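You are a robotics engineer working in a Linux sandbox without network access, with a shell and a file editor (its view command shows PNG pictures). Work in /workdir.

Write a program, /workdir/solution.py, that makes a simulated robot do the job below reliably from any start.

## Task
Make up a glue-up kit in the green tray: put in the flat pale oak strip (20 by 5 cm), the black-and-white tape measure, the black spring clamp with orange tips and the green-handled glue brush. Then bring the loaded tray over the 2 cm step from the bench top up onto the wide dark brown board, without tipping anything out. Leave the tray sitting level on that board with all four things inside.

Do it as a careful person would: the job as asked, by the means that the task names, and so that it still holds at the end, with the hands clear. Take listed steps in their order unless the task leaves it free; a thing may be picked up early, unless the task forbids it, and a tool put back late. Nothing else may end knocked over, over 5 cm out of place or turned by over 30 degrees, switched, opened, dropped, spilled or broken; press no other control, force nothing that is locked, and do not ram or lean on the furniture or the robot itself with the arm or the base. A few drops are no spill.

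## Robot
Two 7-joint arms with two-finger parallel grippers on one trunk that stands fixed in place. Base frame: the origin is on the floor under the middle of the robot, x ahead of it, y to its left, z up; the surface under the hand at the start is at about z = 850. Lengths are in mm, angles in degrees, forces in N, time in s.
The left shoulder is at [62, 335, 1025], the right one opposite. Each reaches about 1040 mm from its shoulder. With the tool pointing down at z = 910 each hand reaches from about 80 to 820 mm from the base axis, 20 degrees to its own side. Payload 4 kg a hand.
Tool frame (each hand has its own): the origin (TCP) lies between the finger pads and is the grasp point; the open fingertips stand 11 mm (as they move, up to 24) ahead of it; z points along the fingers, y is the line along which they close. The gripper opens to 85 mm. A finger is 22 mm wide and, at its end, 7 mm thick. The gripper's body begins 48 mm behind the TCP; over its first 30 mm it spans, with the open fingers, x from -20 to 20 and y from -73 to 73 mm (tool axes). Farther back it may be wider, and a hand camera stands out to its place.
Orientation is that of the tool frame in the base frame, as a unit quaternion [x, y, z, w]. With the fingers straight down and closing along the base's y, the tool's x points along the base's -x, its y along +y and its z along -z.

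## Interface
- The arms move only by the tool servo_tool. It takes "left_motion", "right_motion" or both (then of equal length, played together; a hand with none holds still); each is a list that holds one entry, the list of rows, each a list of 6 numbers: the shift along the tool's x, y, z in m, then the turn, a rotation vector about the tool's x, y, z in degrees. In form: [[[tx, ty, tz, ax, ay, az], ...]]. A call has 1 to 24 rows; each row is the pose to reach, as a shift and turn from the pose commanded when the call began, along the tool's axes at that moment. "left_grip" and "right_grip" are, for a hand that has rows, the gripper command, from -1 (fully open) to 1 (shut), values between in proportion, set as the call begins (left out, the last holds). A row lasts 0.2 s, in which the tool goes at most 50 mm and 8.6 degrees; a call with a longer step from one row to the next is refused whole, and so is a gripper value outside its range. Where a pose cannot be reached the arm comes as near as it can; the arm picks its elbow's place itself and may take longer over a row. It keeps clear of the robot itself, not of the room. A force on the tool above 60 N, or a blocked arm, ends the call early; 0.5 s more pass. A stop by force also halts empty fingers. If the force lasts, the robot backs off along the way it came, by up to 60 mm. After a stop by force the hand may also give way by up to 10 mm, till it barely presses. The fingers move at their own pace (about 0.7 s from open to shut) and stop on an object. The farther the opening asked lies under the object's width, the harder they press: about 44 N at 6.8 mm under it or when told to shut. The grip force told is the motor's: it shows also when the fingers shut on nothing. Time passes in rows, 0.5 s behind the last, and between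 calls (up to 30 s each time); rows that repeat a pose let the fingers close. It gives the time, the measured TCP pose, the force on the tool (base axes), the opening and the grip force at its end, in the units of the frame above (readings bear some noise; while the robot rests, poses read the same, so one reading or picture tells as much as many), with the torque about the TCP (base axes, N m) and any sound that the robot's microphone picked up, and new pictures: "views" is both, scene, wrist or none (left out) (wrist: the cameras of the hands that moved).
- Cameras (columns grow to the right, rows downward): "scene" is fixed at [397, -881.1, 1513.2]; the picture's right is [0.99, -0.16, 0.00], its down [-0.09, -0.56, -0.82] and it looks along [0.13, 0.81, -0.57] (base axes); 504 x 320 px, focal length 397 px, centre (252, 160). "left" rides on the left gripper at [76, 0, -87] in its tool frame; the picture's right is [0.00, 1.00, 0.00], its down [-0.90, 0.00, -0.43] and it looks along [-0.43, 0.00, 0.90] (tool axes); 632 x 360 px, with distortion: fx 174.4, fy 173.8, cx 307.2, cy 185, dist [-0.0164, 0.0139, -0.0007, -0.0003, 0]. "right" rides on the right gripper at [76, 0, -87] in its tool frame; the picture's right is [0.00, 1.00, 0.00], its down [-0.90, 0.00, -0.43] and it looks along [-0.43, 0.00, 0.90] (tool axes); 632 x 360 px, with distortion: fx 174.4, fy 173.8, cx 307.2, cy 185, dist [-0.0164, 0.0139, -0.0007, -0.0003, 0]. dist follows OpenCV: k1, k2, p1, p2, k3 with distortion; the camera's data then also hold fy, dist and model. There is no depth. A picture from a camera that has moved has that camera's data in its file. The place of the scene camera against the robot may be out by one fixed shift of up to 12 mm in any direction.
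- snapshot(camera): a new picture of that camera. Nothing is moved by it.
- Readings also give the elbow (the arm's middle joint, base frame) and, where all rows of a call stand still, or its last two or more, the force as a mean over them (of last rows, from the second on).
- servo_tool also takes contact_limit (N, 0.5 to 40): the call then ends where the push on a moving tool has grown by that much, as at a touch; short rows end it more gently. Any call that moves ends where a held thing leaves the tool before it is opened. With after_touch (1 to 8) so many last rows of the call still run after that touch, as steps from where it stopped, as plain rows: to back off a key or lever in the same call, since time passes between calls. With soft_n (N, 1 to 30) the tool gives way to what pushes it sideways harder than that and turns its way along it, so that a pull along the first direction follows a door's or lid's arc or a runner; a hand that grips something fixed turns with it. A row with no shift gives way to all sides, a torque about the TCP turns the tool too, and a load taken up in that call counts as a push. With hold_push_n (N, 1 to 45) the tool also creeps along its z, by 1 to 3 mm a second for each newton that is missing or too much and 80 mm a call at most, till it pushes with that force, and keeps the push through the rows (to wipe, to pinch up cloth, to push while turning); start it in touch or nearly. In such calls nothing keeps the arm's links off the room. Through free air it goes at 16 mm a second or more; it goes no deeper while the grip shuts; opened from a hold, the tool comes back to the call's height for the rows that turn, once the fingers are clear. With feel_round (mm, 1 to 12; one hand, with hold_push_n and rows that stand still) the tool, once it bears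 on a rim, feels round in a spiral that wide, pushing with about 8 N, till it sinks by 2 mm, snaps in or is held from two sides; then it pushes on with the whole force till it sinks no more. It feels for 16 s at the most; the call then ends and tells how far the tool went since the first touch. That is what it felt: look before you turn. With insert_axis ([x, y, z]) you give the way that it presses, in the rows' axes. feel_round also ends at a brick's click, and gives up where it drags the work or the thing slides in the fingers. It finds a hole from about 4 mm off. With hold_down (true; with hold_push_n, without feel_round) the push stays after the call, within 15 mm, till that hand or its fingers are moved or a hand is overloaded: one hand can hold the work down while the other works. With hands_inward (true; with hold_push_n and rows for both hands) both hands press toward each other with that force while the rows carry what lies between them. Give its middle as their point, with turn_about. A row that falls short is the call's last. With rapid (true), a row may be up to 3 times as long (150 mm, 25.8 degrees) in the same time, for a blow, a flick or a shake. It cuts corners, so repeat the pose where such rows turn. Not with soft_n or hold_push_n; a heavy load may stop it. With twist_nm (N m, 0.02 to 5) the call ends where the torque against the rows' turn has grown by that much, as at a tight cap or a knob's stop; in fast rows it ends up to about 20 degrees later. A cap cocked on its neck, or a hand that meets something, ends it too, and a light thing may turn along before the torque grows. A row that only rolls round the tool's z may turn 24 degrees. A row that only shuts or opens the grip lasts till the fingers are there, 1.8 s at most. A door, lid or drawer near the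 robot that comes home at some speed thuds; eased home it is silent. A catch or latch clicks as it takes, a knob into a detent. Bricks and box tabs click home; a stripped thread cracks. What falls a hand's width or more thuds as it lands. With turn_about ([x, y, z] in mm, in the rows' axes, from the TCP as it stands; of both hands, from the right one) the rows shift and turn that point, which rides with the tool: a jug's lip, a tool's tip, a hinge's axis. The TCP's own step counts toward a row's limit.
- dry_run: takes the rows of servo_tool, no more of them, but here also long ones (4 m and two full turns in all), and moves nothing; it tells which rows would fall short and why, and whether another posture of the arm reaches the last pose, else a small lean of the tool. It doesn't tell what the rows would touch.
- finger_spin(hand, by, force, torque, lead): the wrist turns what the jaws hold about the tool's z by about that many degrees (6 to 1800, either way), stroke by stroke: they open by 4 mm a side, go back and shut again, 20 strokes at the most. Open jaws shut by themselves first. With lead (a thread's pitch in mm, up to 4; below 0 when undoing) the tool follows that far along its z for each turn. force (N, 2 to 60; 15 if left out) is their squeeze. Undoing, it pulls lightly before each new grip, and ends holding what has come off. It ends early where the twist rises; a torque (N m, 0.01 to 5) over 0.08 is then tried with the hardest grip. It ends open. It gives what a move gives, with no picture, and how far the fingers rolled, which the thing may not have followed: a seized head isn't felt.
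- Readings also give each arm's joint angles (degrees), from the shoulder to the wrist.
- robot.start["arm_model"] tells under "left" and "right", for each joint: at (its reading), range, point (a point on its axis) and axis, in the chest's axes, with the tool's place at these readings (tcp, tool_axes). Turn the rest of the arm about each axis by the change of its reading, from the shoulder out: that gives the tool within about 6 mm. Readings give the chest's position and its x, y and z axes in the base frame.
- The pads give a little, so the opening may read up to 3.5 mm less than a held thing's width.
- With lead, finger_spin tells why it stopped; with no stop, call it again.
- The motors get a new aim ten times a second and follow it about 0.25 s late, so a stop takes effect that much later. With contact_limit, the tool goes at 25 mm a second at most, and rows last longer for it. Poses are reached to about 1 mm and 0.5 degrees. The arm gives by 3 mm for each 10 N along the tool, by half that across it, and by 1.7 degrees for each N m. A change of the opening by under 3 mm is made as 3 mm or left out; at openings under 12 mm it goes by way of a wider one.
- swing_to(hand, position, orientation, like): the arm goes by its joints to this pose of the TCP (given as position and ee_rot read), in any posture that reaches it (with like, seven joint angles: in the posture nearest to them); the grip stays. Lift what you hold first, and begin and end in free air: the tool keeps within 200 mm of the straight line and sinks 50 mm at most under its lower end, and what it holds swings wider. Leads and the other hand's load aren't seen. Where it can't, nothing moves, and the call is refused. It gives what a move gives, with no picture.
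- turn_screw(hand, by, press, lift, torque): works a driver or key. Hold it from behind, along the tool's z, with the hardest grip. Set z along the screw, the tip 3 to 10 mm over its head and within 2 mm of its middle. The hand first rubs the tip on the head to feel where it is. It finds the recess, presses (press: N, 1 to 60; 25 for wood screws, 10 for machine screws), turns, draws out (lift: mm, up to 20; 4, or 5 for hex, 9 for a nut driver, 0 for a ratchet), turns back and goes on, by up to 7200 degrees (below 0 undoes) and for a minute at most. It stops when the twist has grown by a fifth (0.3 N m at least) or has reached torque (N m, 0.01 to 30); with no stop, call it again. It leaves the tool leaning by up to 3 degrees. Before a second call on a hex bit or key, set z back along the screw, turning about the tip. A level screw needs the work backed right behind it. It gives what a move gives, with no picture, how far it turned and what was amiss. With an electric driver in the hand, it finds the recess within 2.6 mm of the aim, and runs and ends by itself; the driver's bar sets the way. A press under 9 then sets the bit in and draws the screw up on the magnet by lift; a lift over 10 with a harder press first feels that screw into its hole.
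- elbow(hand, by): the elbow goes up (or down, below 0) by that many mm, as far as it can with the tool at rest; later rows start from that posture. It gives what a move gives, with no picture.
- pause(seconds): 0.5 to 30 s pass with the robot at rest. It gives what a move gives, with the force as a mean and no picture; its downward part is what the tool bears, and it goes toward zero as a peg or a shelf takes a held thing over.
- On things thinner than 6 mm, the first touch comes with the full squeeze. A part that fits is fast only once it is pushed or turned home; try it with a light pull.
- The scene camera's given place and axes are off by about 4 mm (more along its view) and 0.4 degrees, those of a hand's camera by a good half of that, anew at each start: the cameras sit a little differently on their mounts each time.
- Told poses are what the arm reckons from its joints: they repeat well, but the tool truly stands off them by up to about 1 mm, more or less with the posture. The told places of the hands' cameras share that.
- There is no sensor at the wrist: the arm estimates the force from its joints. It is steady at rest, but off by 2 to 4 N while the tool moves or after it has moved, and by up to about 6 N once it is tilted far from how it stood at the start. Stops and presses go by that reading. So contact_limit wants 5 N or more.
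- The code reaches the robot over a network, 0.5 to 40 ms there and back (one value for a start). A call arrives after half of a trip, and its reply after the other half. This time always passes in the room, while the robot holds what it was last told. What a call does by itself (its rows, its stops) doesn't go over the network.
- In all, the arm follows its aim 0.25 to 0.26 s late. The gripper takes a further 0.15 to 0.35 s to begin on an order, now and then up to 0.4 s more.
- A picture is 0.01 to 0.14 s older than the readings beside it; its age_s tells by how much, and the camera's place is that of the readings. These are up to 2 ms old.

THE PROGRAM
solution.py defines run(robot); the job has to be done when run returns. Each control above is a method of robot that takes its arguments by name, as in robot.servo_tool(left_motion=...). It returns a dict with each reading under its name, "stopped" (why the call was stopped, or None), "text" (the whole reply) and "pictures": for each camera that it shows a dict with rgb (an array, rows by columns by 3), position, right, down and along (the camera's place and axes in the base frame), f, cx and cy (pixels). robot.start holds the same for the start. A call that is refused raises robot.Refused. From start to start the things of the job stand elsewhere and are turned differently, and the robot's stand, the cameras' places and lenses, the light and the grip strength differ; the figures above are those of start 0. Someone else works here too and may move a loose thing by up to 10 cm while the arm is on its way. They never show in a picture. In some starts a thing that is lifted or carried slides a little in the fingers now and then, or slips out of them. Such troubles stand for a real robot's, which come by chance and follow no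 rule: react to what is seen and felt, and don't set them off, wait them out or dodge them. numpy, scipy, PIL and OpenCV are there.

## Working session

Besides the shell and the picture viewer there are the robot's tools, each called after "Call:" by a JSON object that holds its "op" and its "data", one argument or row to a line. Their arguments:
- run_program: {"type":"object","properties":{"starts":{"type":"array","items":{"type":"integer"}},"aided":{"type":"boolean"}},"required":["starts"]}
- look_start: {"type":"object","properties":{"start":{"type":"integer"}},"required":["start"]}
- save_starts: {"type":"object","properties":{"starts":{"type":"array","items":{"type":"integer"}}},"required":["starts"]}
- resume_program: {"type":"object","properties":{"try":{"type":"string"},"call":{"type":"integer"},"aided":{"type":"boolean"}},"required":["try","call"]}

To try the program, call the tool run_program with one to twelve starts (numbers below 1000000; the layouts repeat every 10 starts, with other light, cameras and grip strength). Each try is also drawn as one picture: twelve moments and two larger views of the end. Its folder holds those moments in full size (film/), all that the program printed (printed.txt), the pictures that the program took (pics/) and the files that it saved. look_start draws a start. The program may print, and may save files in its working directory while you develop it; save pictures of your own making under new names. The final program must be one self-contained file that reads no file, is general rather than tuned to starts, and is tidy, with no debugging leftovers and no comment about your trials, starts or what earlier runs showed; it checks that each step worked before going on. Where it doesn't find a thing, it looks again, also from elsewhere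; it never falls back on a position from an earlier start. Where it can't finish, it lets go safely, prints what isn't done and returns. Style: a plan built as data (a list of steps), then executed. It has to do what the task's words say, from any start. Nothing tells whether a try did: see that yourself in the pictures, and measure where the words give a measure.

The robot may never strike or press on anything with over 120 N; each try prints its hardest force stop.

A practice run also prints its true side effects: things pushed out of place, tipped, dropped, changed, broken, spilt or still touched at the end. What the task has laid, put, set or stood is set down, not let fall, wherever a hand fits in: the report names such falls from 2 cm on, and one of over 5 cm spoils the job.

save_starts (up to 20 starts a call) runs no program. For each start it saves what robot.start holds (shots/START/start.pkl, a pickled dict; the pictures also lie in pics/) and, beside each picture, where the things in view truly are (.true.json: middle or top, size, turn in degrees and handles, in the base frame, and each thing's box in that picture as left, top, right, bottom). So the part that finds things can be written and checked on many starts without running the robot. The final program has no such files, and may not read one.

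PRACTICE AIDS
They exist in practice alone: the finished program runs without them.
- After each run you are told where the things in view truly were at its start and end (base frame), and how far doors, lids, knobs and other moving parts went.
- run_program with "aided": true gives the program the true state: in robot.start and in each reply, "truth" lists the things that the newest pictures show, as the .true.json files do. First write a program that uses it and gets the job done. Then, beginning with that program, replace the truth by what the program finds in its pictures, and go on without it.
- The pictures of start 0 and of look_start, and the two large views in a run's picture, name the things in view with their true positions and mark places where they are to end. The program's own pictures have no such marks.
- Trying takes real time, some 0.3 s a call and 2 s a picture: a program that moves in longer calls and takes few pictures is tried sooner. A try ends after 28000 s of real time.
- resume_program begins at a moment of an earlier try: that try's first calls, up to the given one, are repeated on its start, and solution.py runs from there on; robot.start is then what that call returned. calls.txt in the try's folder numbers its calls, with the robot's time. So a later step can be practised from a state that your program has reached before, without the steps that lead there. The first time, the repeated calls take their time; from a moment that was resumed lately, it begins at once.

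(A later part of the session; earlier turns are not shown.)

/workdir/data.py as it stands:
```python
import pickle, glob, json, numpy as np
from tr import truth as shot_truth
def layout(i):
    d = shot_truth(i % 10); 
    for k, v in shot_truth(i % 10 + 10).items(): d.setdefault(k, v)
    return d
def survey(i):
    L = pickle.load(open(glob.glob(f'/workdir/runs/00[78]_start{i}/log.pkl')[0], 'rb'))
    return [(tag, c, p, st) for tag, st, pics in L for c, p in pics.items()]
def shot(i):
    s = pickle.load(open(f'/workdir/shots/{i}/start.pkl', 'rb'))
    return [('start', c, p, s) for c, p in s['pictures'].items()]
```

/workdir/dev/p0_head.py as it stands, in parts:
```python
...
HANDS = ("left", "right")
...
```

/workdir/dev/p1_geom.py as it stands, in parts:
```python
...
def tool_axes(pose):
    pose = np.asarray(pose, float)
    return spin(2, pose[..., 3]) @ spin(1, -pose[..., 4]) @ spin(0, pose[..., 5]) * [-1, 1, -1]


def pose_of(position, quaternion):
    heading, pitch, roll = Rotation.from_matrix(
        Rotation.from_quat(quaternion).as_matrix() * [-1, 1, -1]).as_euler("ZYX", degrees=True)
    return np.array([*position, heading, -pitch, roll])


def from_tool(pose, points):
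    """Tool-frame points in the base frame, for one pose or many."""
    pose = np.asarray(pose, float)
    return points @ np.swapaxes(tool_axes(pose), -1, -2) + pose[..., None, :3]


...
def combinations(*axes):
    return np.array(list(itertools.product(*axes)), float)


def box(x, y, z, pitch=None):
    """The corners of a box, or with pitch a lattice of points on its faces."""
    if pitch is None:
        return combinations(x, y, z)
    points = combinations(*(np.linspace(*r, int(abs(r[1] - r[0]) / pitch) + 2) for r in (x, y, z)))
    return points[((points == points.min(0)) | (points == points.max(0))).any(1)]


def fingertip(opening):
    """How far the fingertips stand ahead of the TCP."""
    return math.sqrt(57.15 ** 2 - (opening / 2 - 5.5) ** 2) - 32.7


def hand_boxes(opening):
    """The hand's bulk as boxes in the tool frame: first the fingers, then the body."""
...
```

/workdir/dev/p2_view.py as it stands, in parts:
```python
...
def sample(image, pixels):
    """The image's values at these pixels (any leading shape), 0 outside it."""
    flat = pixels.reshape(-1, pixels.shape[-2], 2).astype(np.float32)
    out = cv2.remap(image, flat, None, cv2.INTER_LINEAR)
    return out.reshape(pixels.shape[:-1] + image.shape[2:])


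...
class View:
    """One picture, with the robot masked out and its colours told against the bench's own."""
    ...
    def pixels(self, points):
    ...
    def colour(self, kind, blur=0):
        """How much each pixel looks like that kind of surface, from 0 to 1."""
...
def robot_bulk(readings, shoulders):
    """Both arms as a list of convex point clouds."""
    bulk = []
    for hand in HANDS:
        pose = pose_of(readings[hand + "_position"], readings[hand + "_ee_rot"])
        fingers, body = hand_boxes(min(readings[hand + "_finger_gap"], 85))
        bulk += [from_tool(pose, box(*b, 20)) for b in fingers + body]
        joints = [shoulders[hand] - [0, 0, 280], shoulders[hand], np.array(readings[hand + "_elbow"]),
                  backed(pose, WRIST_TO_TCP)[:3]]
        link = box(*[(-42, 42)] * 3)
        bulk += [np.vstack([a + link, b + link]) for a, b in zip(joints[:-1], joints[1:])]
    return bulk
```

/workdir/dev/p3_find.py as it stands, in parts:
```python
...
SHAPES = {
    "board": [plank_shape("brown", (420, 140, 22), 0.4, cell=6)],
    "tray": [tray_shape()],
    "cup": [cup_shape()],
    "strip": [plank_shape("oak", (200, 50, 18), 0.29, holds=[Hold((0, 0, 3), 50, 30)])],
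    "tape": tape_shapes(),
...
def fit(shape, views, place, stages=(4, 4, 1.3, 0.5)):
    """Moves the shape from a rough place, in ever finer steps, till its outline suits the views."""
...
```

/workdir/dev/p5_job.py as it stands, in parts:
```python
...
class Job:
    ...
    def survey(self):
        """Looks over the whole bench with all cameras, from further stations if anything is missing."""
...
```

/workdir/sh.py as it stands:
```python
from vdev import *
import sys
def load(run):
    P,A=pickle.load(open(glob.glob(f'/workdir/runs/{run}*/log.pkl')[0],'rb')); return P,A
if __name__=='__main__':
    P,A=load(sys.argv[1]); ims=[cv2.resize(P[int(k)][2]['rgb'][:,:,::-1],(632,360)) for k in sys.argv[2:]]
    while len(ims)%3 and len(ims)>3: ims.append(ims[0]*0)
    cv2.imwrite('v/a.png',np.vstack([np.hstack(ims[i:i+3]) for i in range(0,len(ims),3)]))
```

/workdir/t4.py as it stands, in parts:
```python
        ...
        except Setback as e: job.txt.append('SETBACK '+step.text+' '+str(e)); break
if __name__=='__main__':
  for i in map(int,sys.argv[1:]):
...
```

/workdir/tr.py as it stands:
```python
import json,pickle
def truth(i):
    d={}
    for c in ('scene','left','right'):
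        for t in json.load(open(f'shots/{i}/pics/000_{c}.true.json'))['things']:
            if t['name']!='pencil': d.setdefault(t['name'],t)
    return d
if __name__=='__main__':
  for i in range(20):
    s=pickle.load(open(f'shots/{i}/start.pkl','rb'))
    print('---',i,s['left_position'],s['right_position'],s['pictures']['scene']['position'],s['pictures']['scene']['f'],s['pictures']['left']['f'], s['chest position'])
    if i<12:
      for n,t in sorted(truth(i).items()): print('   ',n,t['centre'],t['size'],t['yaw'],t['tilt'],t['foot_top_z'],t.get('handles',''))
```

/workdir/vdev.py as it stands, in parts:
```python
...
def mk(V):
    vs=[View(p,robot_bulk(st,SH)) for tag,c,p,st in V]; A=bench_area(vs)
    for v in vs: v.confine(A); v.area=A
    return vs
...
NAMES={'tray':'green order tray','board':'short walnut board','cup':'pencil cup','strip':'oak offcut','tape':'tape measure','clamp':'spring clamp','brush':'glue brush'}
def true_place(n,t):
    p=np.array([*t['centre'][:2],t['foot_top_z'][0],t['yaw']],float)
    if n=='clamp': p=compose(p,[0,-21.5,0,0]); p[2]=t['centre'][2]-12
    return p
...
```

View /workdir/runs/011_start40/film.png

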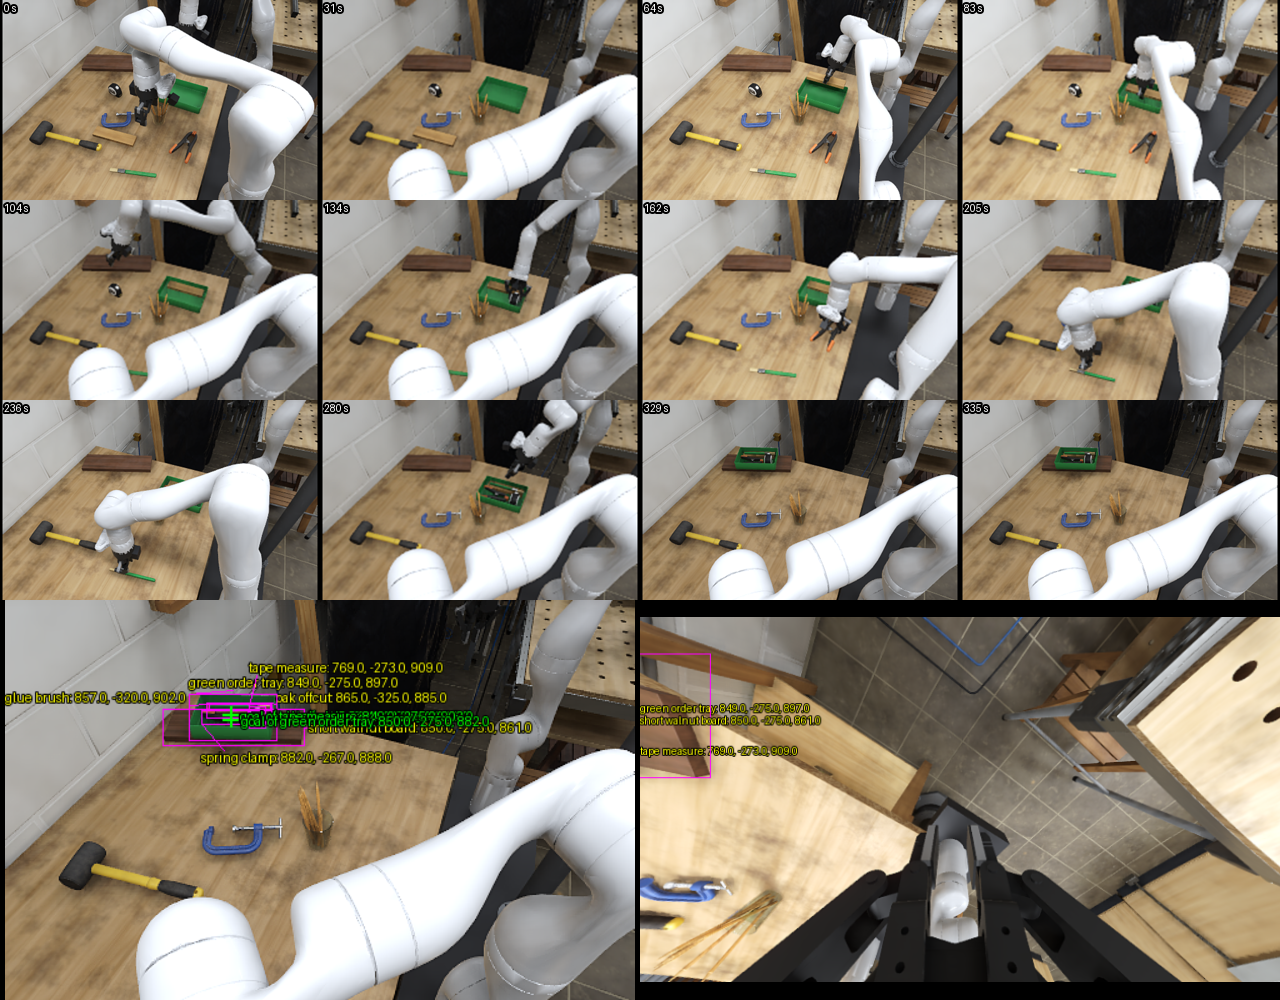

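```bash
cd /workdir; python3 - <<'E'
from sh import *
P,A=load('011_start40')
for k,(n,c,p,r,T,th,held,sh) in enumerate(P):
    pe=[(x,np.round(t['centre']).tolist(),t.get('tilt')) for x,t in T.items() if 'pencil' in x]
    print(k,n,c,pe)
print(list(P[5][4].values())[0])
E
```

```text
0 2 left [('pencil', [472.0, 39.0, 928.0], 12), ('pencil cup', [444.0, 39.0, 893.0], 0)]
1 4 left [('pencil', [458.0, 62.0, 928.0], 12), ('pencil cup', [444.0, 39.0, 893.0], 0)]
2 7 right [('pencil', [458.0, 62.0, 928.0], 12), ('pencil cup', [444.0, 39.0, 893.0], 0)]
3 9 right [('pencil', [430.0, 62.0, 928.0], 12), ('pencil cup', [444.0, 39.0, 893.0], 0)]
4 11 scene []
5 15 left [('pencil', [430.0, 16.0, 928.0], 12), ('pencil cup', [444.0, 39.0, 893.0], 0)]
6 16 scene [('pencil', [430.0, 16.0, 928.0], 12), ('pencil cup', [444.0, 39.0, 893.0], 0)]
7 24 left [('pencil', [458.0, 62.0, 928.0], 12), ('pencil cup', [444.0, 39.0, 893.0], 0)]
8 25 scene [('pencil', [458.0, 62.0, 928.0], 12), ('pencil cup', [444.0, 39.0, 893.0], 0)]
9 32 left [('pencil', [458.0, 62.0, 928.0], 12), ('pencil cup', [444.0, 39.0, 893.0], 0)]
10 33 scene [('pencil', [458.0, 62.0, 928.0], 12), ('pencil cup', [444.0, 39.0, 893.0], 0)]
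11 40 left [('pencil', [458.0, 62.0, 928.0], 12), ('pencil cup', [444.0, 39.0, 893.0], 0)]
12 41 scene [('pencil', [458.0, 62.0, 928.0], 12), ('pencil cup', [444.0, 39.0, 893.0], 0)]
13 47 right [('pencil', [416.0, 39.0, 928.0], 12), ('pencil cup', [444.0, 39.0, 893.0], 0)]
14 48 scene [('pencil', [416.0, 39.0, 928.0], 12), ('pencil cup', [444.0, 39.0, 893.0], 0)]
15 51 right [('pencil', [416.0, 39.0, 928.0], 12), ('pencil cup', [444.0, 39.0, 893.0], 0)]
16 52 scene [('pencil', [416.0, 39.0, 928.0], 12), ('pencil cup', [444.0, 39.0, 893.0], 0)]
17 59 right [('pencil', [458.0, 62.0, 928.0], 12), ('pencil cup', [444.0, 39.0, 893.0], 0)]
18 60 scene [('pencil', [458.0, 62.0, 928.0], 12), ('pencil cup', [444.0, 39.0, 893.0], 0)]
19 66 right [('pencil', [458.0, 62.0, 928.0], 12), ('pencil cup', [444.0, 39.0, 893.0], 0)]
20 67 scene [('pencil', [458.0, 62.0, 928.0], 12), ('pencil cup', [444.0, 39.0, 893.0], 0)]
21 73 left [('pencil', [472.0, 39.0, 928.0], 12), ('pencil cup', [444.0, 39.0, 893.0], 0)]
22 74 scene [('pencil', [472.0, 39.0, 928.0], 12), ('pencil cup', [444.0, 39.0, 893.0], 0)]
23 81 left [('pencil', [458.0, 62.0, 928.0], 12), ('pencil cup', [444.0, 39.0, 893.0], 0)]
24 82 scene [('pencil', [458.0, 62.0, 928.0], 12), ('pencil cup', [444.0, 39.0, 893.0], 0)]
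25 88 left [('pencil', [458.0, 62.0, 928.0], 12), ('pencil cup', [444.0, 39.0, 893.0], 0)]
26 89 scene [('pencil', [458.0, 62.0, 928.0], 12), ('pencil cup', [444.0, 39.0, 893.0], 0)]
27 94 left [('pencil', [430.0, 16.0, 928.0], 12), ('pencil cup', [444.0, 39.0, 893.0], 0)]
28 95 scene [('pencil', [430.0, 16.0, 928.0], 12), ('pencil cup', [444.0, 39.0, 893.0], 0)]
29 104 left [('pencil', [458.0, 16.0, 928.0], 12), ('pencil cup', [444.0, 39.0, 893.0], 0)]
30 106 left [('pencil', [430.0, 16.0, 928.0], 12), ('pencil cup', [444.0, 39.0, 893.0], 0)]
31 109 right [('pencil', [458.0, 62.0, 928.0], 12), ('pencil cup', [444.0, 39.0, 893.0], 0)]
32 111 right [('pencil', [458.0, 16.0, 928.0], 12), ('pencil cup', [444.0, 39.0, 893.0], 0)]
33 113 scene []
34 117 left [('pencil', [430.0, 16.0, 928.0], 12), ('pencil cup', [444.0, 39.0, 893.0], 0)]
35 118 scene [('pencil', [430.0, 16.0, 928.0], 12), ('pencil cup', [444.0, 39.0, 893.0], 0)]
36 125 left [('pencil', [458.0, 62.0, 928.0], 12), ('pencil cup', [444.0, 39.0, 893.0], 0)]
37 126 scene [('pencil', [458.0, 62.0, 928.0], 12), ('pencil cup', [444.0, 39.0, 893.0], 0)]
38 132 left [('pencil', [458.0, 62.0, 928.0], 12), ('pencil cup', [444.0, 39.0, 893.0], 0)]
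39 133 scene [('pencil', [458.0, 62.0, 928.0], 12), ('pencil cup', [444.0, 39.0, 893.0], 0)]
40 139 right [('pencil', [458.0, 62.0, 928.0], 12), ('pencil cup', [444.0, 39.0, 893.0], 0)]
41 140 scene [('pencil', [458.0, 62.0, 928.0], 12), ('pencil cup', [444.0, 39.0, 893.0], 0)]
42 148 right [('pencil', [458.0, 62.0, 928.0], 12), ('pencil cup', [444.0, 39.0, 893.0], 0)]
43 149 scene [('pencil', [458.0, 62.0, 928.0], 12), ('pencil cup', [444.0, 39.0, 893.0], 0)]
44 155 right [('pencil', [458.0, 62.0, 928.0], 12), ('pencil cup', [444.0, 39.0, 893.0], 0)]
45 156 scene [('pencil', [458.0, 62.0, 928.0], 12), ('pencil cup', [444.0, 39.0, 893.0], 0)]
46 161 right [('pencil', [458.0, 62.0, 928.0], 12), ('pencil cup', [444.0, 39.0, 893.0], 0)]
47 163 right [('pencil', [431.0, 62.0, 928.0], 11), ('pencil cup', [444.0, 39.0, 893.0], 0)]
48 166 left [('pencil', [447.0, 20.0, 920.0], 31), ('pencil cup', [444.0, 39.0, 893.0], 0)]
49 168 left [('pencil', [447.0, 20.0, 920.0], 31), ('pencil cup', [444.0, 39.0, 893.0], 0)]
50 170 scene []
51 171 scene []
{'name': 'oak offcut', 'centre': [599.0, 201.0, 859.0], 'size': [200.0, 50.0, 18.0], 'yaw': 5.0, 'tilt': 0, 'foot_top_z': [850.0, 868.0]}
```

```bash
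cd /workdir; python3 - <<'E'
from sh import *
P,A=load('011_start40')
ims=[]
for k,(n,c,p,r,T,th,held,sh) in enumerate(P):
    if c!='scene': continue
    v=View(p,[]); u=v.pixels(np.array([[444,39,930.]]))[0].astype(int)
    im=cv2.resize(p['rgb'][u[1]-40:u[1]+40,u[0]-30:u[0]+30,::-1],None,fx=2.4,fy=2.4,interpolation=cv2.INTER_CUBIC)
    cv2.putText(im,f'{k}#{n}',(2,14),0,.5,(0,0,255),1); ims.append(im)
while len(ims)%8: ims.append(ims[0]*0)
cv2.imwrite('v/a.png',np.vstack([np.hstack(ims[i:i+8]) for i in range(0,len(ims),8)]))
E
```

```text
(no output)
```

View /workdir/v/a.png

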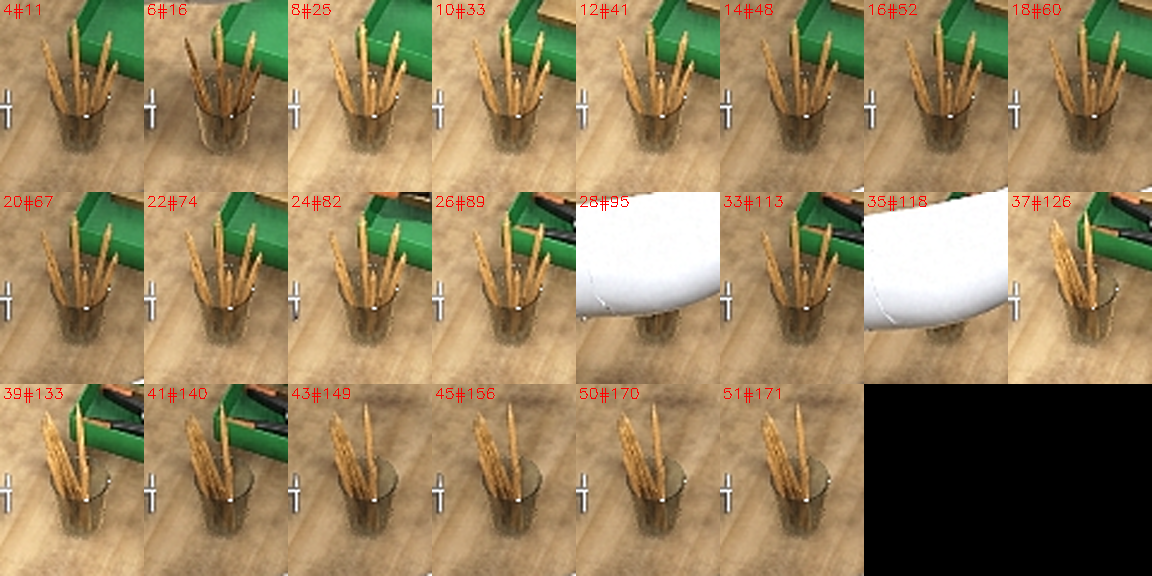

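```bash
cd /workdir; grep -n -E "^[A-Z]|locate" runs/011_start43/dev.txt | cut -c1-150 | awk '!/locate/ || /BAD|MISS/ || /tape/' | head -70; python3 -c "
import data
L=data.layout(3)
for k,v in L.items(): print(k,v)"
```

```text
13:    locate board ok 0 at 925,-34,850,80 q0.55 s3.0 err -7.9,2.5,0.0,0.5 BAD
17:    locate tape ok 0 at 760,36,850,88 q0.40 s3.4 err 5.8,-2.3,0.0,0.5
20:APPROACH strip
28:    locate cup MISSED 0 at 476,107,850,0.0 q0.33 s3.0 moved 0 err 1.8,0.3,0.0,0.0
29:GRASP strip left grip 0.0,0.0,24,0.0,0.0,0.0 open 72.0 goal 499,-176,854,107 
34:CARRY strip left grip 0.0,0.0,24,0.0,0.0,0.0 open 72.0 goal 499,-176,854,107 
41:SET_DOWN strip left grip 0.0,0.0,24,0.0,0.0,0.0 open 72.0 goal 495,-183,854,107 
47:LOOK_AGAIN left strip
59:LOOK_AGAIN left strip
64:APPROACH tape
65:SETBACK in approach neither hand can bring the tape to its place
66:RECOVER
82:    locate board ok 0 at 925,-34,850,79 q0.59 s3.0 moved 0 err -7.9,2.5,0.0,0.4 BAD
86:    locate tape ok 0 at 760,36,850,88 q0.42 s3.4 moved 0 err 5.8,-2.3,0.0,0.5
89:APPROACH tape
90:SETBACK in approach neither hand can bring the tape to its place
91:RECOVER
104:    locate board ok 0 at 925,-34,850,80 q0.57 s3.0 moved 0 err -7.9,2.5,0.0,0.7 BAD
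108:    locate tape ok 0 at 760,36,850,88 q0.40 s3.6 moved 0 err 5.8,-2.3,0.0,0.5
111:APPROACH tape
112:SETBACK in approach neither hand can bring the tape to its place
113:RECOVER
126:    locate board ok 0 at 924,-34,850,79 q0.60 s3.0 moved 1 err -7.3,2.1,0.0,0.3 BAD
130:    locate tape ok 0 at 760,36,850,89 q0.43 s3.6 moved 0 err 5.8,-2.3,0.0,1.2
133:APPROACH tape
139:    locate tape ok 0 at 757,30,850,86 q0.40 s1.2 moved 7 err 0.2,1.1,0.0,-2.3
140:    locate cup MISSED 0 at 476,108,850,0.0 q0.36 s3.0 moved 0 err 1.8,1.1,0.0,0.0
149:    locate tape ok 0 at 759,33,850,82 q0.41 s2.0 moved 3 err 3.2,-0.6,0.0,-6.3
151:GRASP tape right grip -11,0.0,48,180,-45,0.0 open 54.0 goal 561,-244,854,288 
156:CARRY tape right grip -11,0.0,48,180,-45,0.0 open 54.0 goal 561,-244,854,288 
162:SET_DOWN tape right grip -11,0.0,48,180,-45,0.0 open 54.0 goal 565,-248,854,288 
168:LOOK_AGAIN right tape
172:    locate tape ok 1 at 571,-248,854,336 q0.46 s1.8 moved 6 err 4.1,5.7,-0.5,48 BAD
173:    locate strip ok 0 at 480,-193,854,105 q0.64 s1.3 moved 7 err -3.8,-8.3,-0.5,-2.9 BAD
180:LOOK_AGAIN right strip
183:    locate tray ok 0 at 528,-182,850,108 q0.66 s1.8 moved 2 err 4.6,5.3,0.0,-0.2 BAD
185:APPROACH clamp
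193:    locate cup ok 0 at 483,118,850,4.5 q0.34 s1.0 moved 16 err 8.8,11,0.0,4.5 BAD
194:GRASP clamp right grip 19,0.0,24,180,0.0,0.0 open 79.0 goal 543,-139,854,108 
197:SETBACK in grasp a finger met something on the way to the clamp
198:RECOVER
214:    locate board ok 0 at 924,-34,850,79 q0.62 s3.0 moved 0 err -7.8,2.0,0.0,0.3 BAD
218:    locate tape ok 0 at 571,-242,854,110 q0.39 s4.1 moved 2 err -1.4,7.8,-0.5,1.9 BAD
221:APPROACH clamp
229:GRASP clamp right grip 19,0.0,24,180,0.0,0.0 open 79.0 goal 541,-157,854,108 
234:CARRY clamp right grip 19,0.0,24,180,0.0,0.0 open 79.0 goal 541,-157,854,108 
240:SET_DOWN clamp right grip 19,0.0,24,180,0.0,0.0 open 79.0 goal 537,-171,854,108 
246:LOOK_AGAIN right clamp
251:    locate strip ok 0 at 461,-192,854,108 q0.70 s1.8 moved 1 err 3.8,7.4,-0.5,-0.4 BAD
252:    locate tape ok 0 at 562,-249,854,123 q0.42 s2.0 moved 5 err 2.6,-1.6,-0.5,15 BAD
253:APPROACH brush
262:    locate cup ok 0 at 479,112,850,3.5 q0.38 s1.0 moved 9 err 5.0,5.1,0.0,3.5 BAD
263:GRASP brush left grip -5.0,0.0,27,180,0.0,0.0 open 38.0 goal 473,-192,872,289 
268:CARRY brush left grip -5.0,0.0,27,180,0.0,0.0 open 38.0 goal 473,-192,872,289 
275:SET_DOWN brush left grip -5.0,0.0,27,180,0.0,0.0 open 38.0 goal 475,-186,872,288 
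281:LOOK_AGAIN left brush
286:    locate strip ok 0 at 461,-195,854,110 q0.59 s1.9 moved 5 err 0.6,7.8,-0.5,1.9 BAD
287:    locate tape ok 0 at 563,-245,854,110 q0.42 s2.0 moved 6 err -0.5,0.7,-0.5,2.1
289:APPROACH strip
298:    locate cup ok 0 at 482,119,850,3.9 q0.37 s1.0 moved 7 err 8.0,12,0.0,3.9 BAD
299:SETBACK in approach neither hand can bring the strip to its place
300:RECOVER
316:    locate board ok 0 at 924,-34,850,80 q0.59 s3.0 moved 0 err -7.8,2.0,0.0,0.5 BAD
320:    locate tape ok 0 at 569,-242,854,110 q0.44 s4.2 moved 1 err -2.5,6.7,-0.5,2.1 BAD
323:APPROACH tray
324:SETBACK in approach swing_to was refused: it found no way there; nothing moved
325:RECOVER
338:    locate board ok 0 at 925,-34,850,79 q0.59 s3.0 moved 1 err -7.4,2.6,0.0,0.4 BAD
342:    locate tape ok 0 at 569,-242,854,112 q0.43 s4.1 moved 0 err -2.0,6.6,-0.5,4.1
345:APPROACH tray
oak offcut {'name': 'oak offcut', 'centre': [541.0, 443.0, 859.0], 'size': [200.0, 50.0, 18.0], 'yaw': 102.0, 'tilt': 0, 'foot_top_z': [850.0, 868.0], 'box': [270, 221, 323, 285]}
green order tray {'name': 'green order tray', 'centre': [527.0, -178.0, 875.0], 'size': [240.0, 160.0, 50.0], 'yaw': -73.0, 'tilt': 0, 'foot_top_z': [850.0, 900.0], 'box': [205, 88, 268, 142]}
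glue brush {'name': 'glue brush', 'centre': [417.0, 400.0, 856.0], 'size': [195.0, 16.0, 12.0], 'yaw': 66.0, 'tilt': 0, 'foot_top_z': [850.0, 862.0], 'box': [319, 200, 329, 256]}
spring clamp {'name': 'spring clamp', 'centre': [337.0, 86.0, 862.0], 'size': [152.0, 43.0, 23.0], 'yaw': 138.0, 'tilt': 2, 'foot_top_z': [849.0, 876.0], 'handles': [[379.0, 78.0, 861.0]], 'box': [286, 138, 322, 157]}
tape measure {'name': 'tape measure', 'centre': [758.0, 30.0, 883.0], 'size': [72.0, 32.0, 67.0], 'yaw': 88.0, 'tilt': 1, 'foot_top_z': [850.0, 917.0], 'box': [187, 154, 201, 178]}
short walnut board {'name': 'short walnut board', 'centre': [921.0, -41.0, 861.0], 'size': [420.0, 140.0, 22.0], 'yaw': -101.0, 'tilt': 0, 'foot_top_z': [850.0, 872.0], 'box': [122, 122, 168, 220]}
pencil cup {'name': 'pencil cup', 'centre': [474.0, 107.0, 893.0], 'size': [72.0, 70.0, 85.0], 'yaw': 0.0, 'tilt': 0, 'foot_top_z': [850.0, 935.0], 'box': [264, 143, 285, 169]}
g clamp {'name': 'g clamp', 'centre': [650.0, 168.0, 863.0], 'size': [194.0, 99.0, 27.0], 'yaw': 25.0, 'tilt': 0, 'foot_top_z': [850.0, 877.0], 'handles': [[656.0, 213.0, 860.0]], 'box': [209, 165, 255, 212]}
```

```bash
cd /workdir; sed -n '1,18p;145,200p;323,326p' runs/011_start43/dev.txt | cut -c1-175 | grep -v "snap"; python3 -c "
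import numpy as np; from sh import *
P,A=load('011_start43')
print(P[6][7])
for k in (0,2): print({a:b for a,b in P[k][2].items() if a!='rgb'})"
```

```text
  #1 t9.6 swing l 340,280,1100,180,-25,-0.2 m39 gap 85.1 F 0.9,-0.5,-1.6 J 13,-3.2,6.7,60,-18     
  #3 t12.2 swing l 660,300,1100,-180,-25,-0.1 m47 gap 85.1 F 0.4,-1.1,-1.1 J 4.7,1.7,1.0,59,-3.7     
  #5 t15.3 swing l 299,560,1130,-140,-0.1,0.0 m25 gap 85.1 F 1.1,1.1,-0.4 J -39,5.3,-0.2,89,4.3     
  #6 t24.7 swing r 370,-200,1100,180,-25,0.1 m48 gap 85.1 F -0.9,4.8,1.4 J 4.8,-23,7.9,58,-31     
  #8 t27.4 swing r 680,-230,1100,180,-25,-0.0 m50 gap 85.1 F -0.2,1.1,0.0 J 18,11,-1.0,62,-8.8     
  #10 t31.3 swing r 240,-590,1130,125,-0.3,-0.0 m25 gap 85.1 F -0.2,0.8,-0.1 J -45,10,0.1,89,0.8     
    locate tray ok 0 at 532,-174,850,107 q0.49 s2.4 err -2.5,6.3,0.0,0.2
    locate board ok 0 at 925,-34,850,80 q0.55 s3.0 err -7.9,2.5,0.0,0.5 BAD
    locate tray ok 0 at 532,-174,850,107 q0.52 s3.4 moved 0 err -2.5,6.3,0.0,0.2
    locate cup ok 0 at 476,107,850,0.0 q0.33 s3.0
    locate strip ok 0 at 541,447,850,101 q0.44 s2.7 err 4.2,-0.9,0.0,-0.8
    locate tape ok 0 at 760,36,850,88 q0.40 s3.4 err 5.8,-2.3,0.0,0.5
    locate clamp ok 0 at 354,108,850,136 q0.26 s2.7 err 1.9,-6.4,1.0,-1.8
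  #88 t192.8 servo r 729,-54,1100,-94,-45,0.1 m12 gap 54.5 F -0.4,-0.7,-1.2 J -3.6,-54,5.3,86,66     
  #89 t195.1 servo r 751,-44,961,-94,-45,0.1 m36 gap 54.1 F 0.9,0.7,0.4 J -7.0,-53,5.2,70,72     
    locate tape ok 0 at 759,33,850,82 q0.41 s2.0 moved 3 err 3.2,-0.6,0.0,-6.3
    locate cup ok 0 at 476,103,850,6.5 q0.29 s1.2 moved 5 err 1.8,-3.6,0.0,6.5
GRASP tape right grip -11,0.0,48,180,-45,0.0 open 54.0 goal 561,-244,854,288 
  #92 t196.6 servo r 750,-27,949,-98,-45,-0.1 m45 gap 54.5 F -0.2,1.1,0.7 J -7.2,-52,5.2,62,68     
  #93 t199.9 servo r 757,24,897,-98,-45,-0.1 m45 gap 54.1 F 0.1,-1.2,0.1 J -1.7,-50,5.9,57,68 limit    
  #94 t201.6 servo r 757,23,898,-99,-45,-0.2 m45 gap 32.0 F -0.1,0.0,-0.3 J -1.8,-50,5.8,57,68     
  #95 t203.7 servo r 757,23,988,-98,-45,-0.1 m25 gap 32.0 F -0.1,1.0,-2.2 J 1.1,-50,5.0,68,64    inhand -3.6,-0.1,-0.1,0.1 tilt 0 
CARRY tape right grip -11,0.0,48,180,-45,0.0 open 54.0 goal 561,-244,854,288 
  #96 t209.7 servo r 749,-32,989,173,-45,-0.3 m28 gap 32.0 F -1.2,0.4,-3.0 J 51,34,8.5,32,-47    inhand -3.4,-0.5,-0.3,0.3 tilt 0 
  #97 t213.2 servo r 557,-234,990,108,-45,-0.5 m34 gap 32.0 F -1.2,1.6,-2.0 J 67,60,6.1,67,-92    inhand -3.5,-0.3,0.6,0.2 tilt 0 
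    locate tray ok 0 at 527,-180,850,108 q0.62 s1.1 moved 5 err 3.1,4.9,0.0,-0.2
SET_DOWN tape right grip -11,0.0,48,180,-45,0.0 open 54.0 goal 565,-248,854,288 
  #100 t214.2 servo r 562,-237,989,108,-45,0.7 m33 gap 32.0 F -0.6,1.6,-3.3 J 66,60,5.8,68,-92    inhand -3.4,-0.6,-0.2,-0.1 tilt 0 
  #101 t218.6 servo r 562,-238,902,108,-45,0.2 m36 gap 32.0 F -2.2,1.3,-0.2 J 64,56,2.3,58,-96 limit STOP stopped in row 20 (right hand): the forc  inhand -3.0,-0.4,-0.0,0.1 t
  #102 t220.1 servo r 562,-237,902,107,-45,-0.4 m35 gap 40.3 F 0.7,2.4,3.5 J 65,56,2.4,58,-96    inhand -1.9,-0.2,0.2,0.6 tilt 1 
  #103 t222.2 servo r 562,-238,990,107,-45,-0.4 m33 gap 40.3 F -2.2,1.8,0.0 J 66,60,6.1,67,-92     
  #104 t223.1 servo r 551,-203,1025,107,-45,-0.6 m26 gap 40.3 F -0.1,1.4,0.7 J 68,60,6.5,75,-92     
LOOK_AGAIN right tape
    locate tray ok 0 at 526,-181,850,108 q0.68 s1.4 moved 1 err 3.4,4.3,0.0,-0.2
    locate tape ok 1 at 571,-248,854,336 q0.46 s1.8 moved 6 err 4.1,5.7,-0.5,48 BAD
    locate strip ok 0 at 480,-193,854,105 q0.64 s1.3 moved 7 err -3.8,-8.3,-0.5,-2.9 BAD
  #107 t225.7 servo r 551,-203,1024,107,-45,-0.5 m26 gap 0.0 F 0.3,1.6,0.9 J 68,60,6.5,75,-92     
  #108 t227.9 servo r 529,-177,974,108,-0.0,0.4 m44 gap 0.0 F -0.1,-0.6,1.4 J 44,43,-22,73,-71     
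  #109 t232.0 servo r 529,-177,884,108,-0.2,0.0 m43 gap 0.0 F 1.2,0.3,0.4 J 43,40,-27,60,-67 limit    
  #110 t233.5 servo r 508,-184,884,108,0.2,-0.3 m40 gap 0.0 F 0.9,-0.9,1.0 J 44,41,-27,57,-66 limit    
  #111 t236.8 servo r 529,-178,1014,108,-0.3,0.0 m38 gap 0.0 F -0.1,0.7,-1.0 J 44,43,-20,79,-73     
  #112 t238.7 servo r 528,-177,1014,108,-0.2,0.0 m38 gap 60.1 F -0.2,0.7,-0.9 J 44,43,-20,79,-73     
LOOK_AGAIN right strip
    locate tray ok 0 at 528,-182,850,108 q0.66 s1.8 moved 2 err 4.6,5.3,0.0,-0.2 BAD
    locate strip ok 0 at 475,-195,854,108 q0.73 s1.9 moved 7 err -4.2,-2.8,-0.5,0.2
APPROACH clamp
  #115 t240.7 servo r 529,-178,1100,108,-0.1,0.2 m23 gap 60.1 F -1.6,1.6,-0.5 J 42,45,-20,94,-75     
  #116 t248.2 swing r 340,121,1100,-43,0.2,-0.2 m19 gap 60.1 F 0.5,0.9,-1.3 J 38,-48,28,99,62     
  #117 t249.9 servo r 340,121,1100,-43,0.1,-0.1 m19 gap 79.2 F -0.1,1.1,-0.5 J 38,-48,28,99,62     
  #118 t252.3 servo r 340,122,963,-43,-0.3,-0.1 m43 gap 79.2 F -0.1,2.2,0.9 J 34,-46,29,76,57     
    locate clamp ok 0 at 348,101,850,139 q0.26 s2.0 moved 9 err 1.8,3.3,1.0,0.5
    locate cup ok 0 at 483,118,850,4.5 q0.34 s1.0 moved 16 err 8.8,11,0.0,4.5 BAD
GRASP clamp right grip 19,0.0,24,180,0.0,0.0 open 79.0 goal 543,-139,854,108 
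  #121 t253.3 servo r 334,113,944,-42,0.1,0.3 m47 gap 79.2 F -0.8,1.1,0.7 J 33,-48,31,73,56     
  #122 t256.8 servo r 334,115,889,-42,-0.1,0.7 m46 gap 70.3 F -0.6,2.6,7.7 J 33,-45,34,65,54 limit STOP stopped in row 9 (right hand): the force   
SETBACK in grasp a finger met something on the way to the clamp
RECOVER
  #123 t258.1 servo r 333,113,886,-42,0.0,-0.1 m46 gap 80.9 F -2.3,-1.0,1.4 J 34,-45,34,65,54     
  #124 t260.0 servo r 334,115,964,-42,-0.3,0.5 m44 gap 80.5 F -0.7,0.6,1.0 J 33,-48,30,75,58     
APPROACH tray
SETBACK in approach swing_to was refused: it found no way there; nothing moved
RECOVER
  #202 t421.0 swing l 340,280,1100,180,-25,-0.2 m37 gap 24.1 F 2.2,-0.5,0.1 J 13,-3.0,6.8,59,-18     
[11.8 -1.3  0. ]
{'position': array([ 371.4,  279.5, 1210.5]), 'right': array([ 0.0028, -1.    , -0.0022]), 'down': array([-1.    , -0.0029,  0.0094]), 'along': array([-0.0094,  0.0021, -0.9999]), 'f': 174.4, 'cx': 307.2, 'cy': 185.0, 'fy': 173.8, 'dist': array([-0.0164,  0.0139, -0.0007, -0.0003,  0.    ]), 'model': 'radial', 'age_s': 0.053}
{'position': array([ 403. , -200.8, 1211.8]), 'right': array([-0.0022, -1.    ,  0.0025]), 'down': array([-0.9999,  0.0023,  0.0117]), 'along': array([-0.0117, -0.0025, -0.9999]), 'f': 174.4, 'cx': 307.2, 'cy': 185.0, 'fy': 173.8, 'dist': array([-0.0164,  0.0139, -0.0007, -0.0003,  0.    ]), 'model': 'radial', 'age_s': 0.052}
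```

```bash
cd /workdir; sed -n '214,234p' runs/011_start43/dev.txt | cut -c1-175 | grep -v "snap"; python3 - <<'E'
from sh import *
P,A=load('011_start43')
last={}
for k,(n,c,p,r,T,th,held,sh) in enumerate(P):
    for x,t in T.items():
        if x=='pencil': continue
        v=(*np.round(t['centre']).astype(int).tolist(),round(t['yaw']),t['tilt'])
        if last.get(x)!=v and x in('spring clamp','glue brush','pencil cup','short walnut board','g clamp','green order tray'): print(k,n,x,v)
        last[x]=v
E
cat runs/011_start43/printed.txt | cut -c1-200 | tail -30
```

```text
    locate board ok 0 at 924,-34,850,79 q0.62 s3.0 moved 0 err -7.8,2.0,0.0,0.3 BAD
    locate tray ok 0 at 526,-175,850,108 q0.51 s3.5 moved 0 err -2.4,5.8,0.0,0.3
    locate cup ok 0 at 476,109,850,-0.6 q0.38 s3.0 moved 12
    locate strip ok 0 at 473,-189,854,108 q0.64 s3.5 moved 0 err 2.5,-2.8,-0.5,0.1
    locate tape ok 0 at 571,-242,854,110 q0.39 s4.1 moved 2 err -1.4,7.8,-0.5,1.9 BAD
    locate clamp ok 0 at 336,145,850,98 q0.25 s2.7 moved 46 err 2.7,-2.6,1.0,-0.2
    locate brush ok 0 at 418,404,850,66 q0.53 s2.4 moved 1 err 3.6,0.5,0.0,0.5
APPROACH clamp
  #137 t295.0 swing r 334,164,1100,-82,0.4,0.1 m14 gap 80.5 F 0.2,1.0,-0.5 J 58,-7.2,4.8,100,35     
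  #138 t296.1 servo r 334,164,1100,-82,0.3,0.1 m15 gap 80.5 F 0.2,1.0,-0.4 J 58,-7.2,4.8,100,35     
  #139 t298.3 servo r 334,165,964,-82,-0.3,-0.2 m39 gap 80.5 F -0.6,0.2,-0.1 J 57,-8.2,5.0,75,34     
    locate clamp ok 0 at 332,143,850,99 q0.29 s2.0 moved 5 err 1.1,2.4,1.0,0.6
    locate cup ok 0 at 476,104,850,3.1 q0.32 s1.1 moved 5 err 1.5,-3.2,0.0,3.1
GRASP clamp right grip 19,0.0,24,180,0.0,0.0 open 79.0 goal 541,-157,854,108 
  #142 t299.6 servo r 328,162,944,-82,-0.1,0.2 m43 gap 80.5 F -0.5,-0.1,-0.3 J 57,-8.2,5.7,71,33     
  #143 t302.9 servo r 329,162,873,-81,-0.2,0.0 m49 gap 80.5 F 0.0,-0.1,0.0 J 57,-8.4,6.4,61,33 limit    
  #144 t305.1 servo r 329,162,874,-81,-0.2,0.0 m49 gap 57.8 F -0.2,-0.1,0.5 J 57,-8.4,6.4,61,33     
  #145 t307.4 servo r 329,162,976,-81,0.1,-0.1 m37 gap 57.8 F 0.7,0.8,-2.6 J 57,-7.6,4.7,77,34    inhand -2.6,0.3,-0.2,0.2 tilt 1 
CARRY clamp right grip 19,0.0,24,180,0.0,0.0 open 79.0 goal 541,-157,854,108 
0 2 green order tray (527, -178, 875, -73, 0)
0 2 glue brush (417, 400, 856, 66, 0)
0 2 spring clamp (337, 86, 862, 138, 2)
0 2 short walnut board (921, -41, 861, -101, 0)
0 2 pencil cup (474, 107, 893, 0, 0)
0 2 g clamp (650, 168, 863, 25, 0)
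9 32 green order tray (526, -178, 875, -73, 0)
11 41 green order tray (521, -179, 875, -72, 0)
40 127 spring clamp (313, 139, 862, 98, 2)
47 148 spring clamp (521, -166, 966, 108, 1)
49 155 green order tray (519, -179, 875, -72, 0)
49 155 spring clamp (515, -180, 866, 109, 2)
53 171 glue brush (473, -192, 959, -71, 0)
55 178 glue brush (476, -187, 878, -72, 0)
solution.py:521: RuntimeWarning: invalid value encountered in scalar divide
  seen += shown / whole
Setback while trying to put the tape measure in the tray: neither hand can bring the tape to its place
Setback while trying to put the tape measure in the tray: neither hand can bring the tape to its place
Setback while trying to put the tape measure in the tray: neither hand can bring the tape to its place
Setback while trying to put the spring clamp in the tray: a finger met something on the way to the clamp
Setback while trying to put the oak strip in the tray: neither hand can bring the strip to its place
Setback while trying to bring the tray up onto the board: swing_to was refused: it found no way there; nothing moved
Setback while trying to bring the tray up onto the board: swing_to was refused: it found no way there; nothing moved
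Setback while trying to bring the tray up onto the board: swing_to was refused: it found no way there; nothing moved
Setback while trying to bring the tray up onto the board: swing_to was refused: it found no way there; nothing moved
Setback while trying to bring the tray up onto the board: swing_to was refused: it found no way there; nothing moved
Setback while trying to bring the tray up onto the board: swing_to was refused: it found no way there; nothing moved
Setback while trying to bring the tray up onto the board: swing_to was refused: it found no way there; nothing moved
Not done: bring the tray up onto the board
Not done: take the hands clear and look at the result
```

```bash
cd /workdir; cat vdev.py; python3 - <<'E'
from sh import *
P,A=load('011_start43')
ims=[]
for k in (1,3):
    n,c,p,r,T,th,held,sh=P[k]
    v=View(p,[]); pose=pose_of(r[c+'_position'],r[c+'_ee_rot']); Z=3
    im=cv2.resize(p['rgb'][:,:,::-1],None,fx=Z,fy=Z,interpolation=cv2.INTER_CUBIC)
    im=np.uint8(255*(im/255.)**0.6)
    for b in hand_boxes(85)[0][:4]:
        u=(v.pixels(from_tool(pose,box(*b)))+.5)*Z-.5
        cv2.polylines(im,[cv2.convexHull(np.int32(u*16))],True,(0,0,255),1,cv2.LINE_AA,4)
    ims.append(im[170*Z:300*Z,140*Z:475*Z])
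cv2.imwrite('v/a.png',np.vstack(ims))
E
```

```text
from data import *
import os,time
for f in ('p0_head','p1_geom','p2_view','p3_find','p4_plan','p5_job'):
    if os.path.exists(f'/workdir/dev/{f}.py'): exec(open(f'/workdir/dev/{f}.py').read())
SH={'left':np.array([60.,330,1025]),'right':np.array([60.,-330,1025])}
def mk(V):
    vs=[View(p,robot_bulk(st,SH)) for tag,c,p,st in V]; A=bench_area(vs)
    for v in vs: v.confine(A); v.area=A
    return vs
def false(v):
    im=np.zeros(v.tone.shape,np.float32)
    for k,c in dict(green=(0,255,0),brown=(160,0,160),orange=(0,0,255),grey=(160,100,60),white=(95,155,195),pencil=(0,128,128),oak=(0,110,110)).items():
        im+=v.colour(k)[...,None]*np.float32(c)
    im=im*(0.35+0.65*v.clear[...,None])+ (1-v.clear[...,None])*np.float32([0,0,50])
    return np.clip(im,0,255).astype(np.uint8)
NAMES={'tray':'green order tray','board':'short walnut board','cup':'pencil cup','strip':'oak offcut','tape':'tape measure','clamp':'spring clamp','brush':'glue brush'}
def true_place(n,t):
    p=np.array([*t['centre'][:2],t['foot_top_z'][0],t['yaw']],float)
    if n=='clamp': p=compose(p,[0,-21.5,0,0]); p[2]=t['centre'][2]-12
    return p
def err(n,s,t):
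    d=relative(true_place(n,t),s.place); d[3]=wrap(d[3],s.shape.period); return d
```

View /workdir/v/a.png

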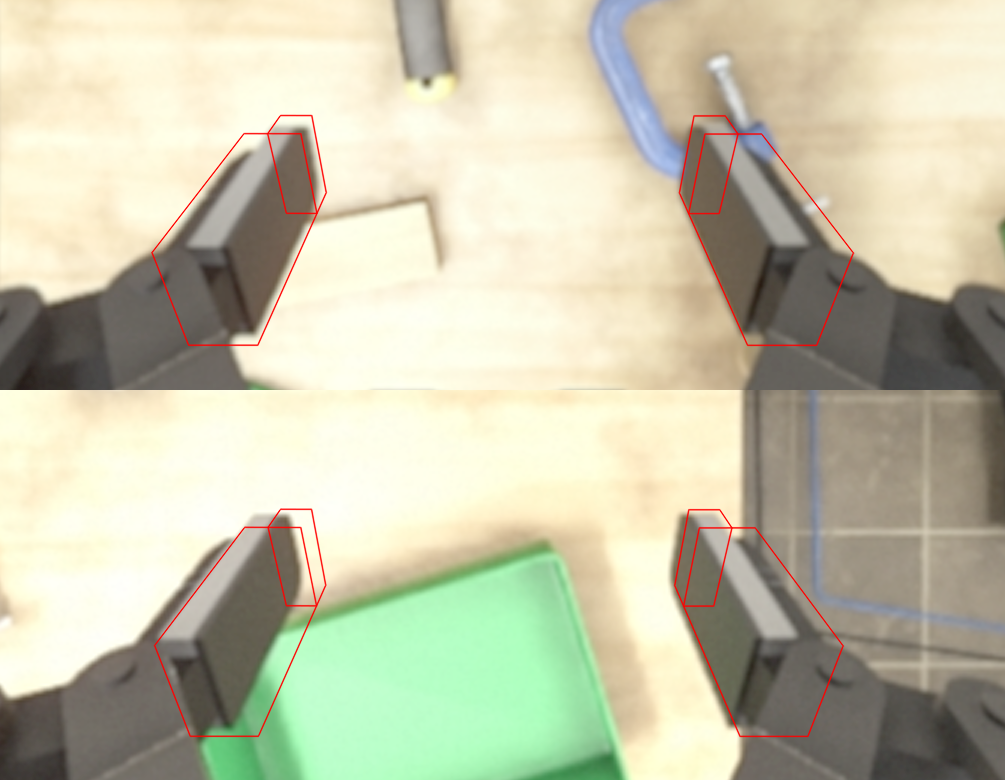

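```bash
cd /workdir; cat > t6.py <<'E'
from vdev import *
import sys
def pad_edges(opening,L=37.5,W=7.3,dz=0):
    tip=fingertip(opening)+dz; out=[]
    for s in (1,-1):
        a,b=s*opening/2,s*(opening/2+W)
        ring=[(11,b,tip-L),(11,a,tip-L),(-11,a,tip-L),(-11,a,tip),(11,a,tip),(11,b,tip)]
        out+=list(zip(ring[:-1],ring[1:]))+[(ring[1],ring[4]),(ring[0],ring[5])]
    return np.array(out,float)
def mount(items,**k):
    shift=np.zeros(3); steps=combinations(*[range(-3,4)]*3)
    for step,blur in ((2.4,1.6),(0.8,1.0),(0.3,0.7)):
        trials=shift+steps*step; score=0
        for view,pose,gap in items:
            E=pad_edges(gap,**k); pts=np.linspace(E[:,0],E[:,1],9,axis=1)[:,1:-1]
            ends=view.pixels(from_tool(pose,E)); d=ends[:,1]-ends[:,0]; ln=np.linalg.norm(d,axis=1,keepdims=True)
            nrm=np.repeat(d[:,::-1]*[1,-1]/ln,7,0); w=np.repeat(ln[:,0],7)
            px=view.pixels(from_tool(pose,pts.reshape(-1,3)-trials[:,None]))
            im=view.colour('any',blur)[...,0].copy()
            st=np.abs(sample(im,px+nrm*blur)-sample(im,px-nrm*blur))
            score=score+(st/(st+0.6))@w/w.sum()/len(items)
        shift=trials[score.argmax()]
    return shift,score.max()
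if __name__=='__main__':
    R=[]
    for i in range(30,40):
        V=survey(i); vs=mk(V); T=layout(i)
        for h in HANDS:
            items=[(v,pose_of(st[h+'_position'],st[h+'_ee_rot']),min(st[h+'_finger_gap'],85)) for v,(tag,c,p,st) in zip(vs,V) if c==h and tag!='start']
            if i==30: print([tag for tag,c,p,st in V if c==h])
            sh,sc=mount(items); singles=np.array([mount([it])[0] for it in items])
            e=[]
            for cal in (0,1):
                ee=[]
                for v,pose,g in items:
                    eye=v.eye.copy(); v.eye=np.float32(eye+cal*tool_axes(pose)@sh)
                    for n in('tray','strip','brush','board'):
                        t=true_place(n,T[NAMES[n]]); 
                        if n=='brush' : continue
                        s=fit(SHAPES[n][0],[v],t)
                        if s.seen>0.85 and s.quality>0.4: ee.append((s.place-t)[:2])
                    v.eye=eye
                e.append(np.array(ee).reshape(-1,2))
            R.append(e)
            print(i,h[0],np.round(sh,1),round(sc,2),'spread',np.round(np.abs(singles-sh).max(0),1),len(e[0]),*[np.round(x.mean(0),1) if len(x) else '' for x in e])
    for cal in (0,1):
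        x=np.vstack([r[cal] for r in R]); print(x.mean(0),np.sqrt((x**2).mean(0)),np.abs(x).max(0))
E
python3 t6.py
```

```text
['start', 'survey', 'survey']
30 l [-1.1  1.6 -3.4] 0.37 spread [0.3 0.3 0.1] 1 [4.  2.7] [ 1.4 -0.4]
['start', 'survey', 'survey']
30 r [-3.  -3.   3.8] 0.35 spread [1.9 0.3 1.9] 1 [ 0.  -3.2] [-4.8 -5.7]
31 l [-4.  0.  7.] 0.29 spread [0.  0.3 0. ] 2 [1.5 0.7] [-1.1  1.2]
31 r [-1.9  0.3 -1.3] 0.35 spread [0.5 0.3 0.4] 4 [1.1 1.2] [-0.6  1.3]
32 l [ 1.3  0.3 -2.1] 0.35 spread [0.3 0.3 0.3] 1 [-3.1  5.3] [-1.3  3.5]
32 r [-2.4 -2.4  4.5] 0.34 spread [0.3 0.3 0. ] 3 [2.5 0. ] [-0.3  0.9]
33 l [ 0.2 -0.3 -1.8] 0.36 spread [0.3 0.2 0. ] 2 [-0.1  3.8] [0.  1.4]
33 r [-6.7  1.3  7.8] 0.35 spread [1.6 0.5 1.4] 2 [5.4 4.4] [0.  0.6]
34 l [-4.1  1.8  3.3] 0.36 spread [0. 0. 0.] 1 [2.7 2.7] [-2.7 -4. ]
34 r [-1.6 -0.8  3.7] 0.34 spread [1.6 0.3 1.9] 0  
35 l [0.5 0.  2.4] 0.3 spread [1.1 0.8 4.5] 1 [-4.8  4. ] [-4.  -3.5]
35 r [-1.6  2.7  5.1] 0.33 spread [0.  0.3 0. ] 1 [-2.2  1.3] [-4.  -1.8]
36 l [-0.5  2.1  0. ] 0.34 spread [1.9 0.  1.8] 2 [-0.6  2.7] [-1.1  0.7]
36 r [-0.7 -0.3  1.8] 0.36 spread [1.8 0.  0.3] 1 [-3.5 -1.3] [-4.  -4.5]
37 l [ 2.6 -1.1  1.1] 0.33 spread [0.1 0.  0.2] 2 [-5.9 -0.7] [-2.7  0.2]
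37 r [-3.2 -1.6  3.5] 0.32 spread [1.6 0.  1.8] 2 [ 1.3 -1.4] [-2.2 -0.2]
38 l [ 0.3 -0.8 -4.3] 0.34 spread [0.3 0.6 0.2] 1 [-1.3  0. ] [0. 0.]
38 r [-1.1 -0.5  3.5] 0.33 spread [0.3 0.2 0. ] 3 [2.5 4.7] [2.2 1.8]
39 l [-1.3  0.5 -1.4] 0.35 spread [2.4 0.2 2.2] 1 [5.3 2.2] [4.  1.4]
39 r [ 0.8 -0.3  2.1] 0.36 spread [2.1 0.  1.9] 3 [-1.7  5.3] [-0.4  4.3]
[0.42941176 1.99411765] [3.10237101 3.37333837] [8.  6.6]
[-0.75714286  0.52857143] [2.26873155 2.36661301] [4.8 5.7]
```

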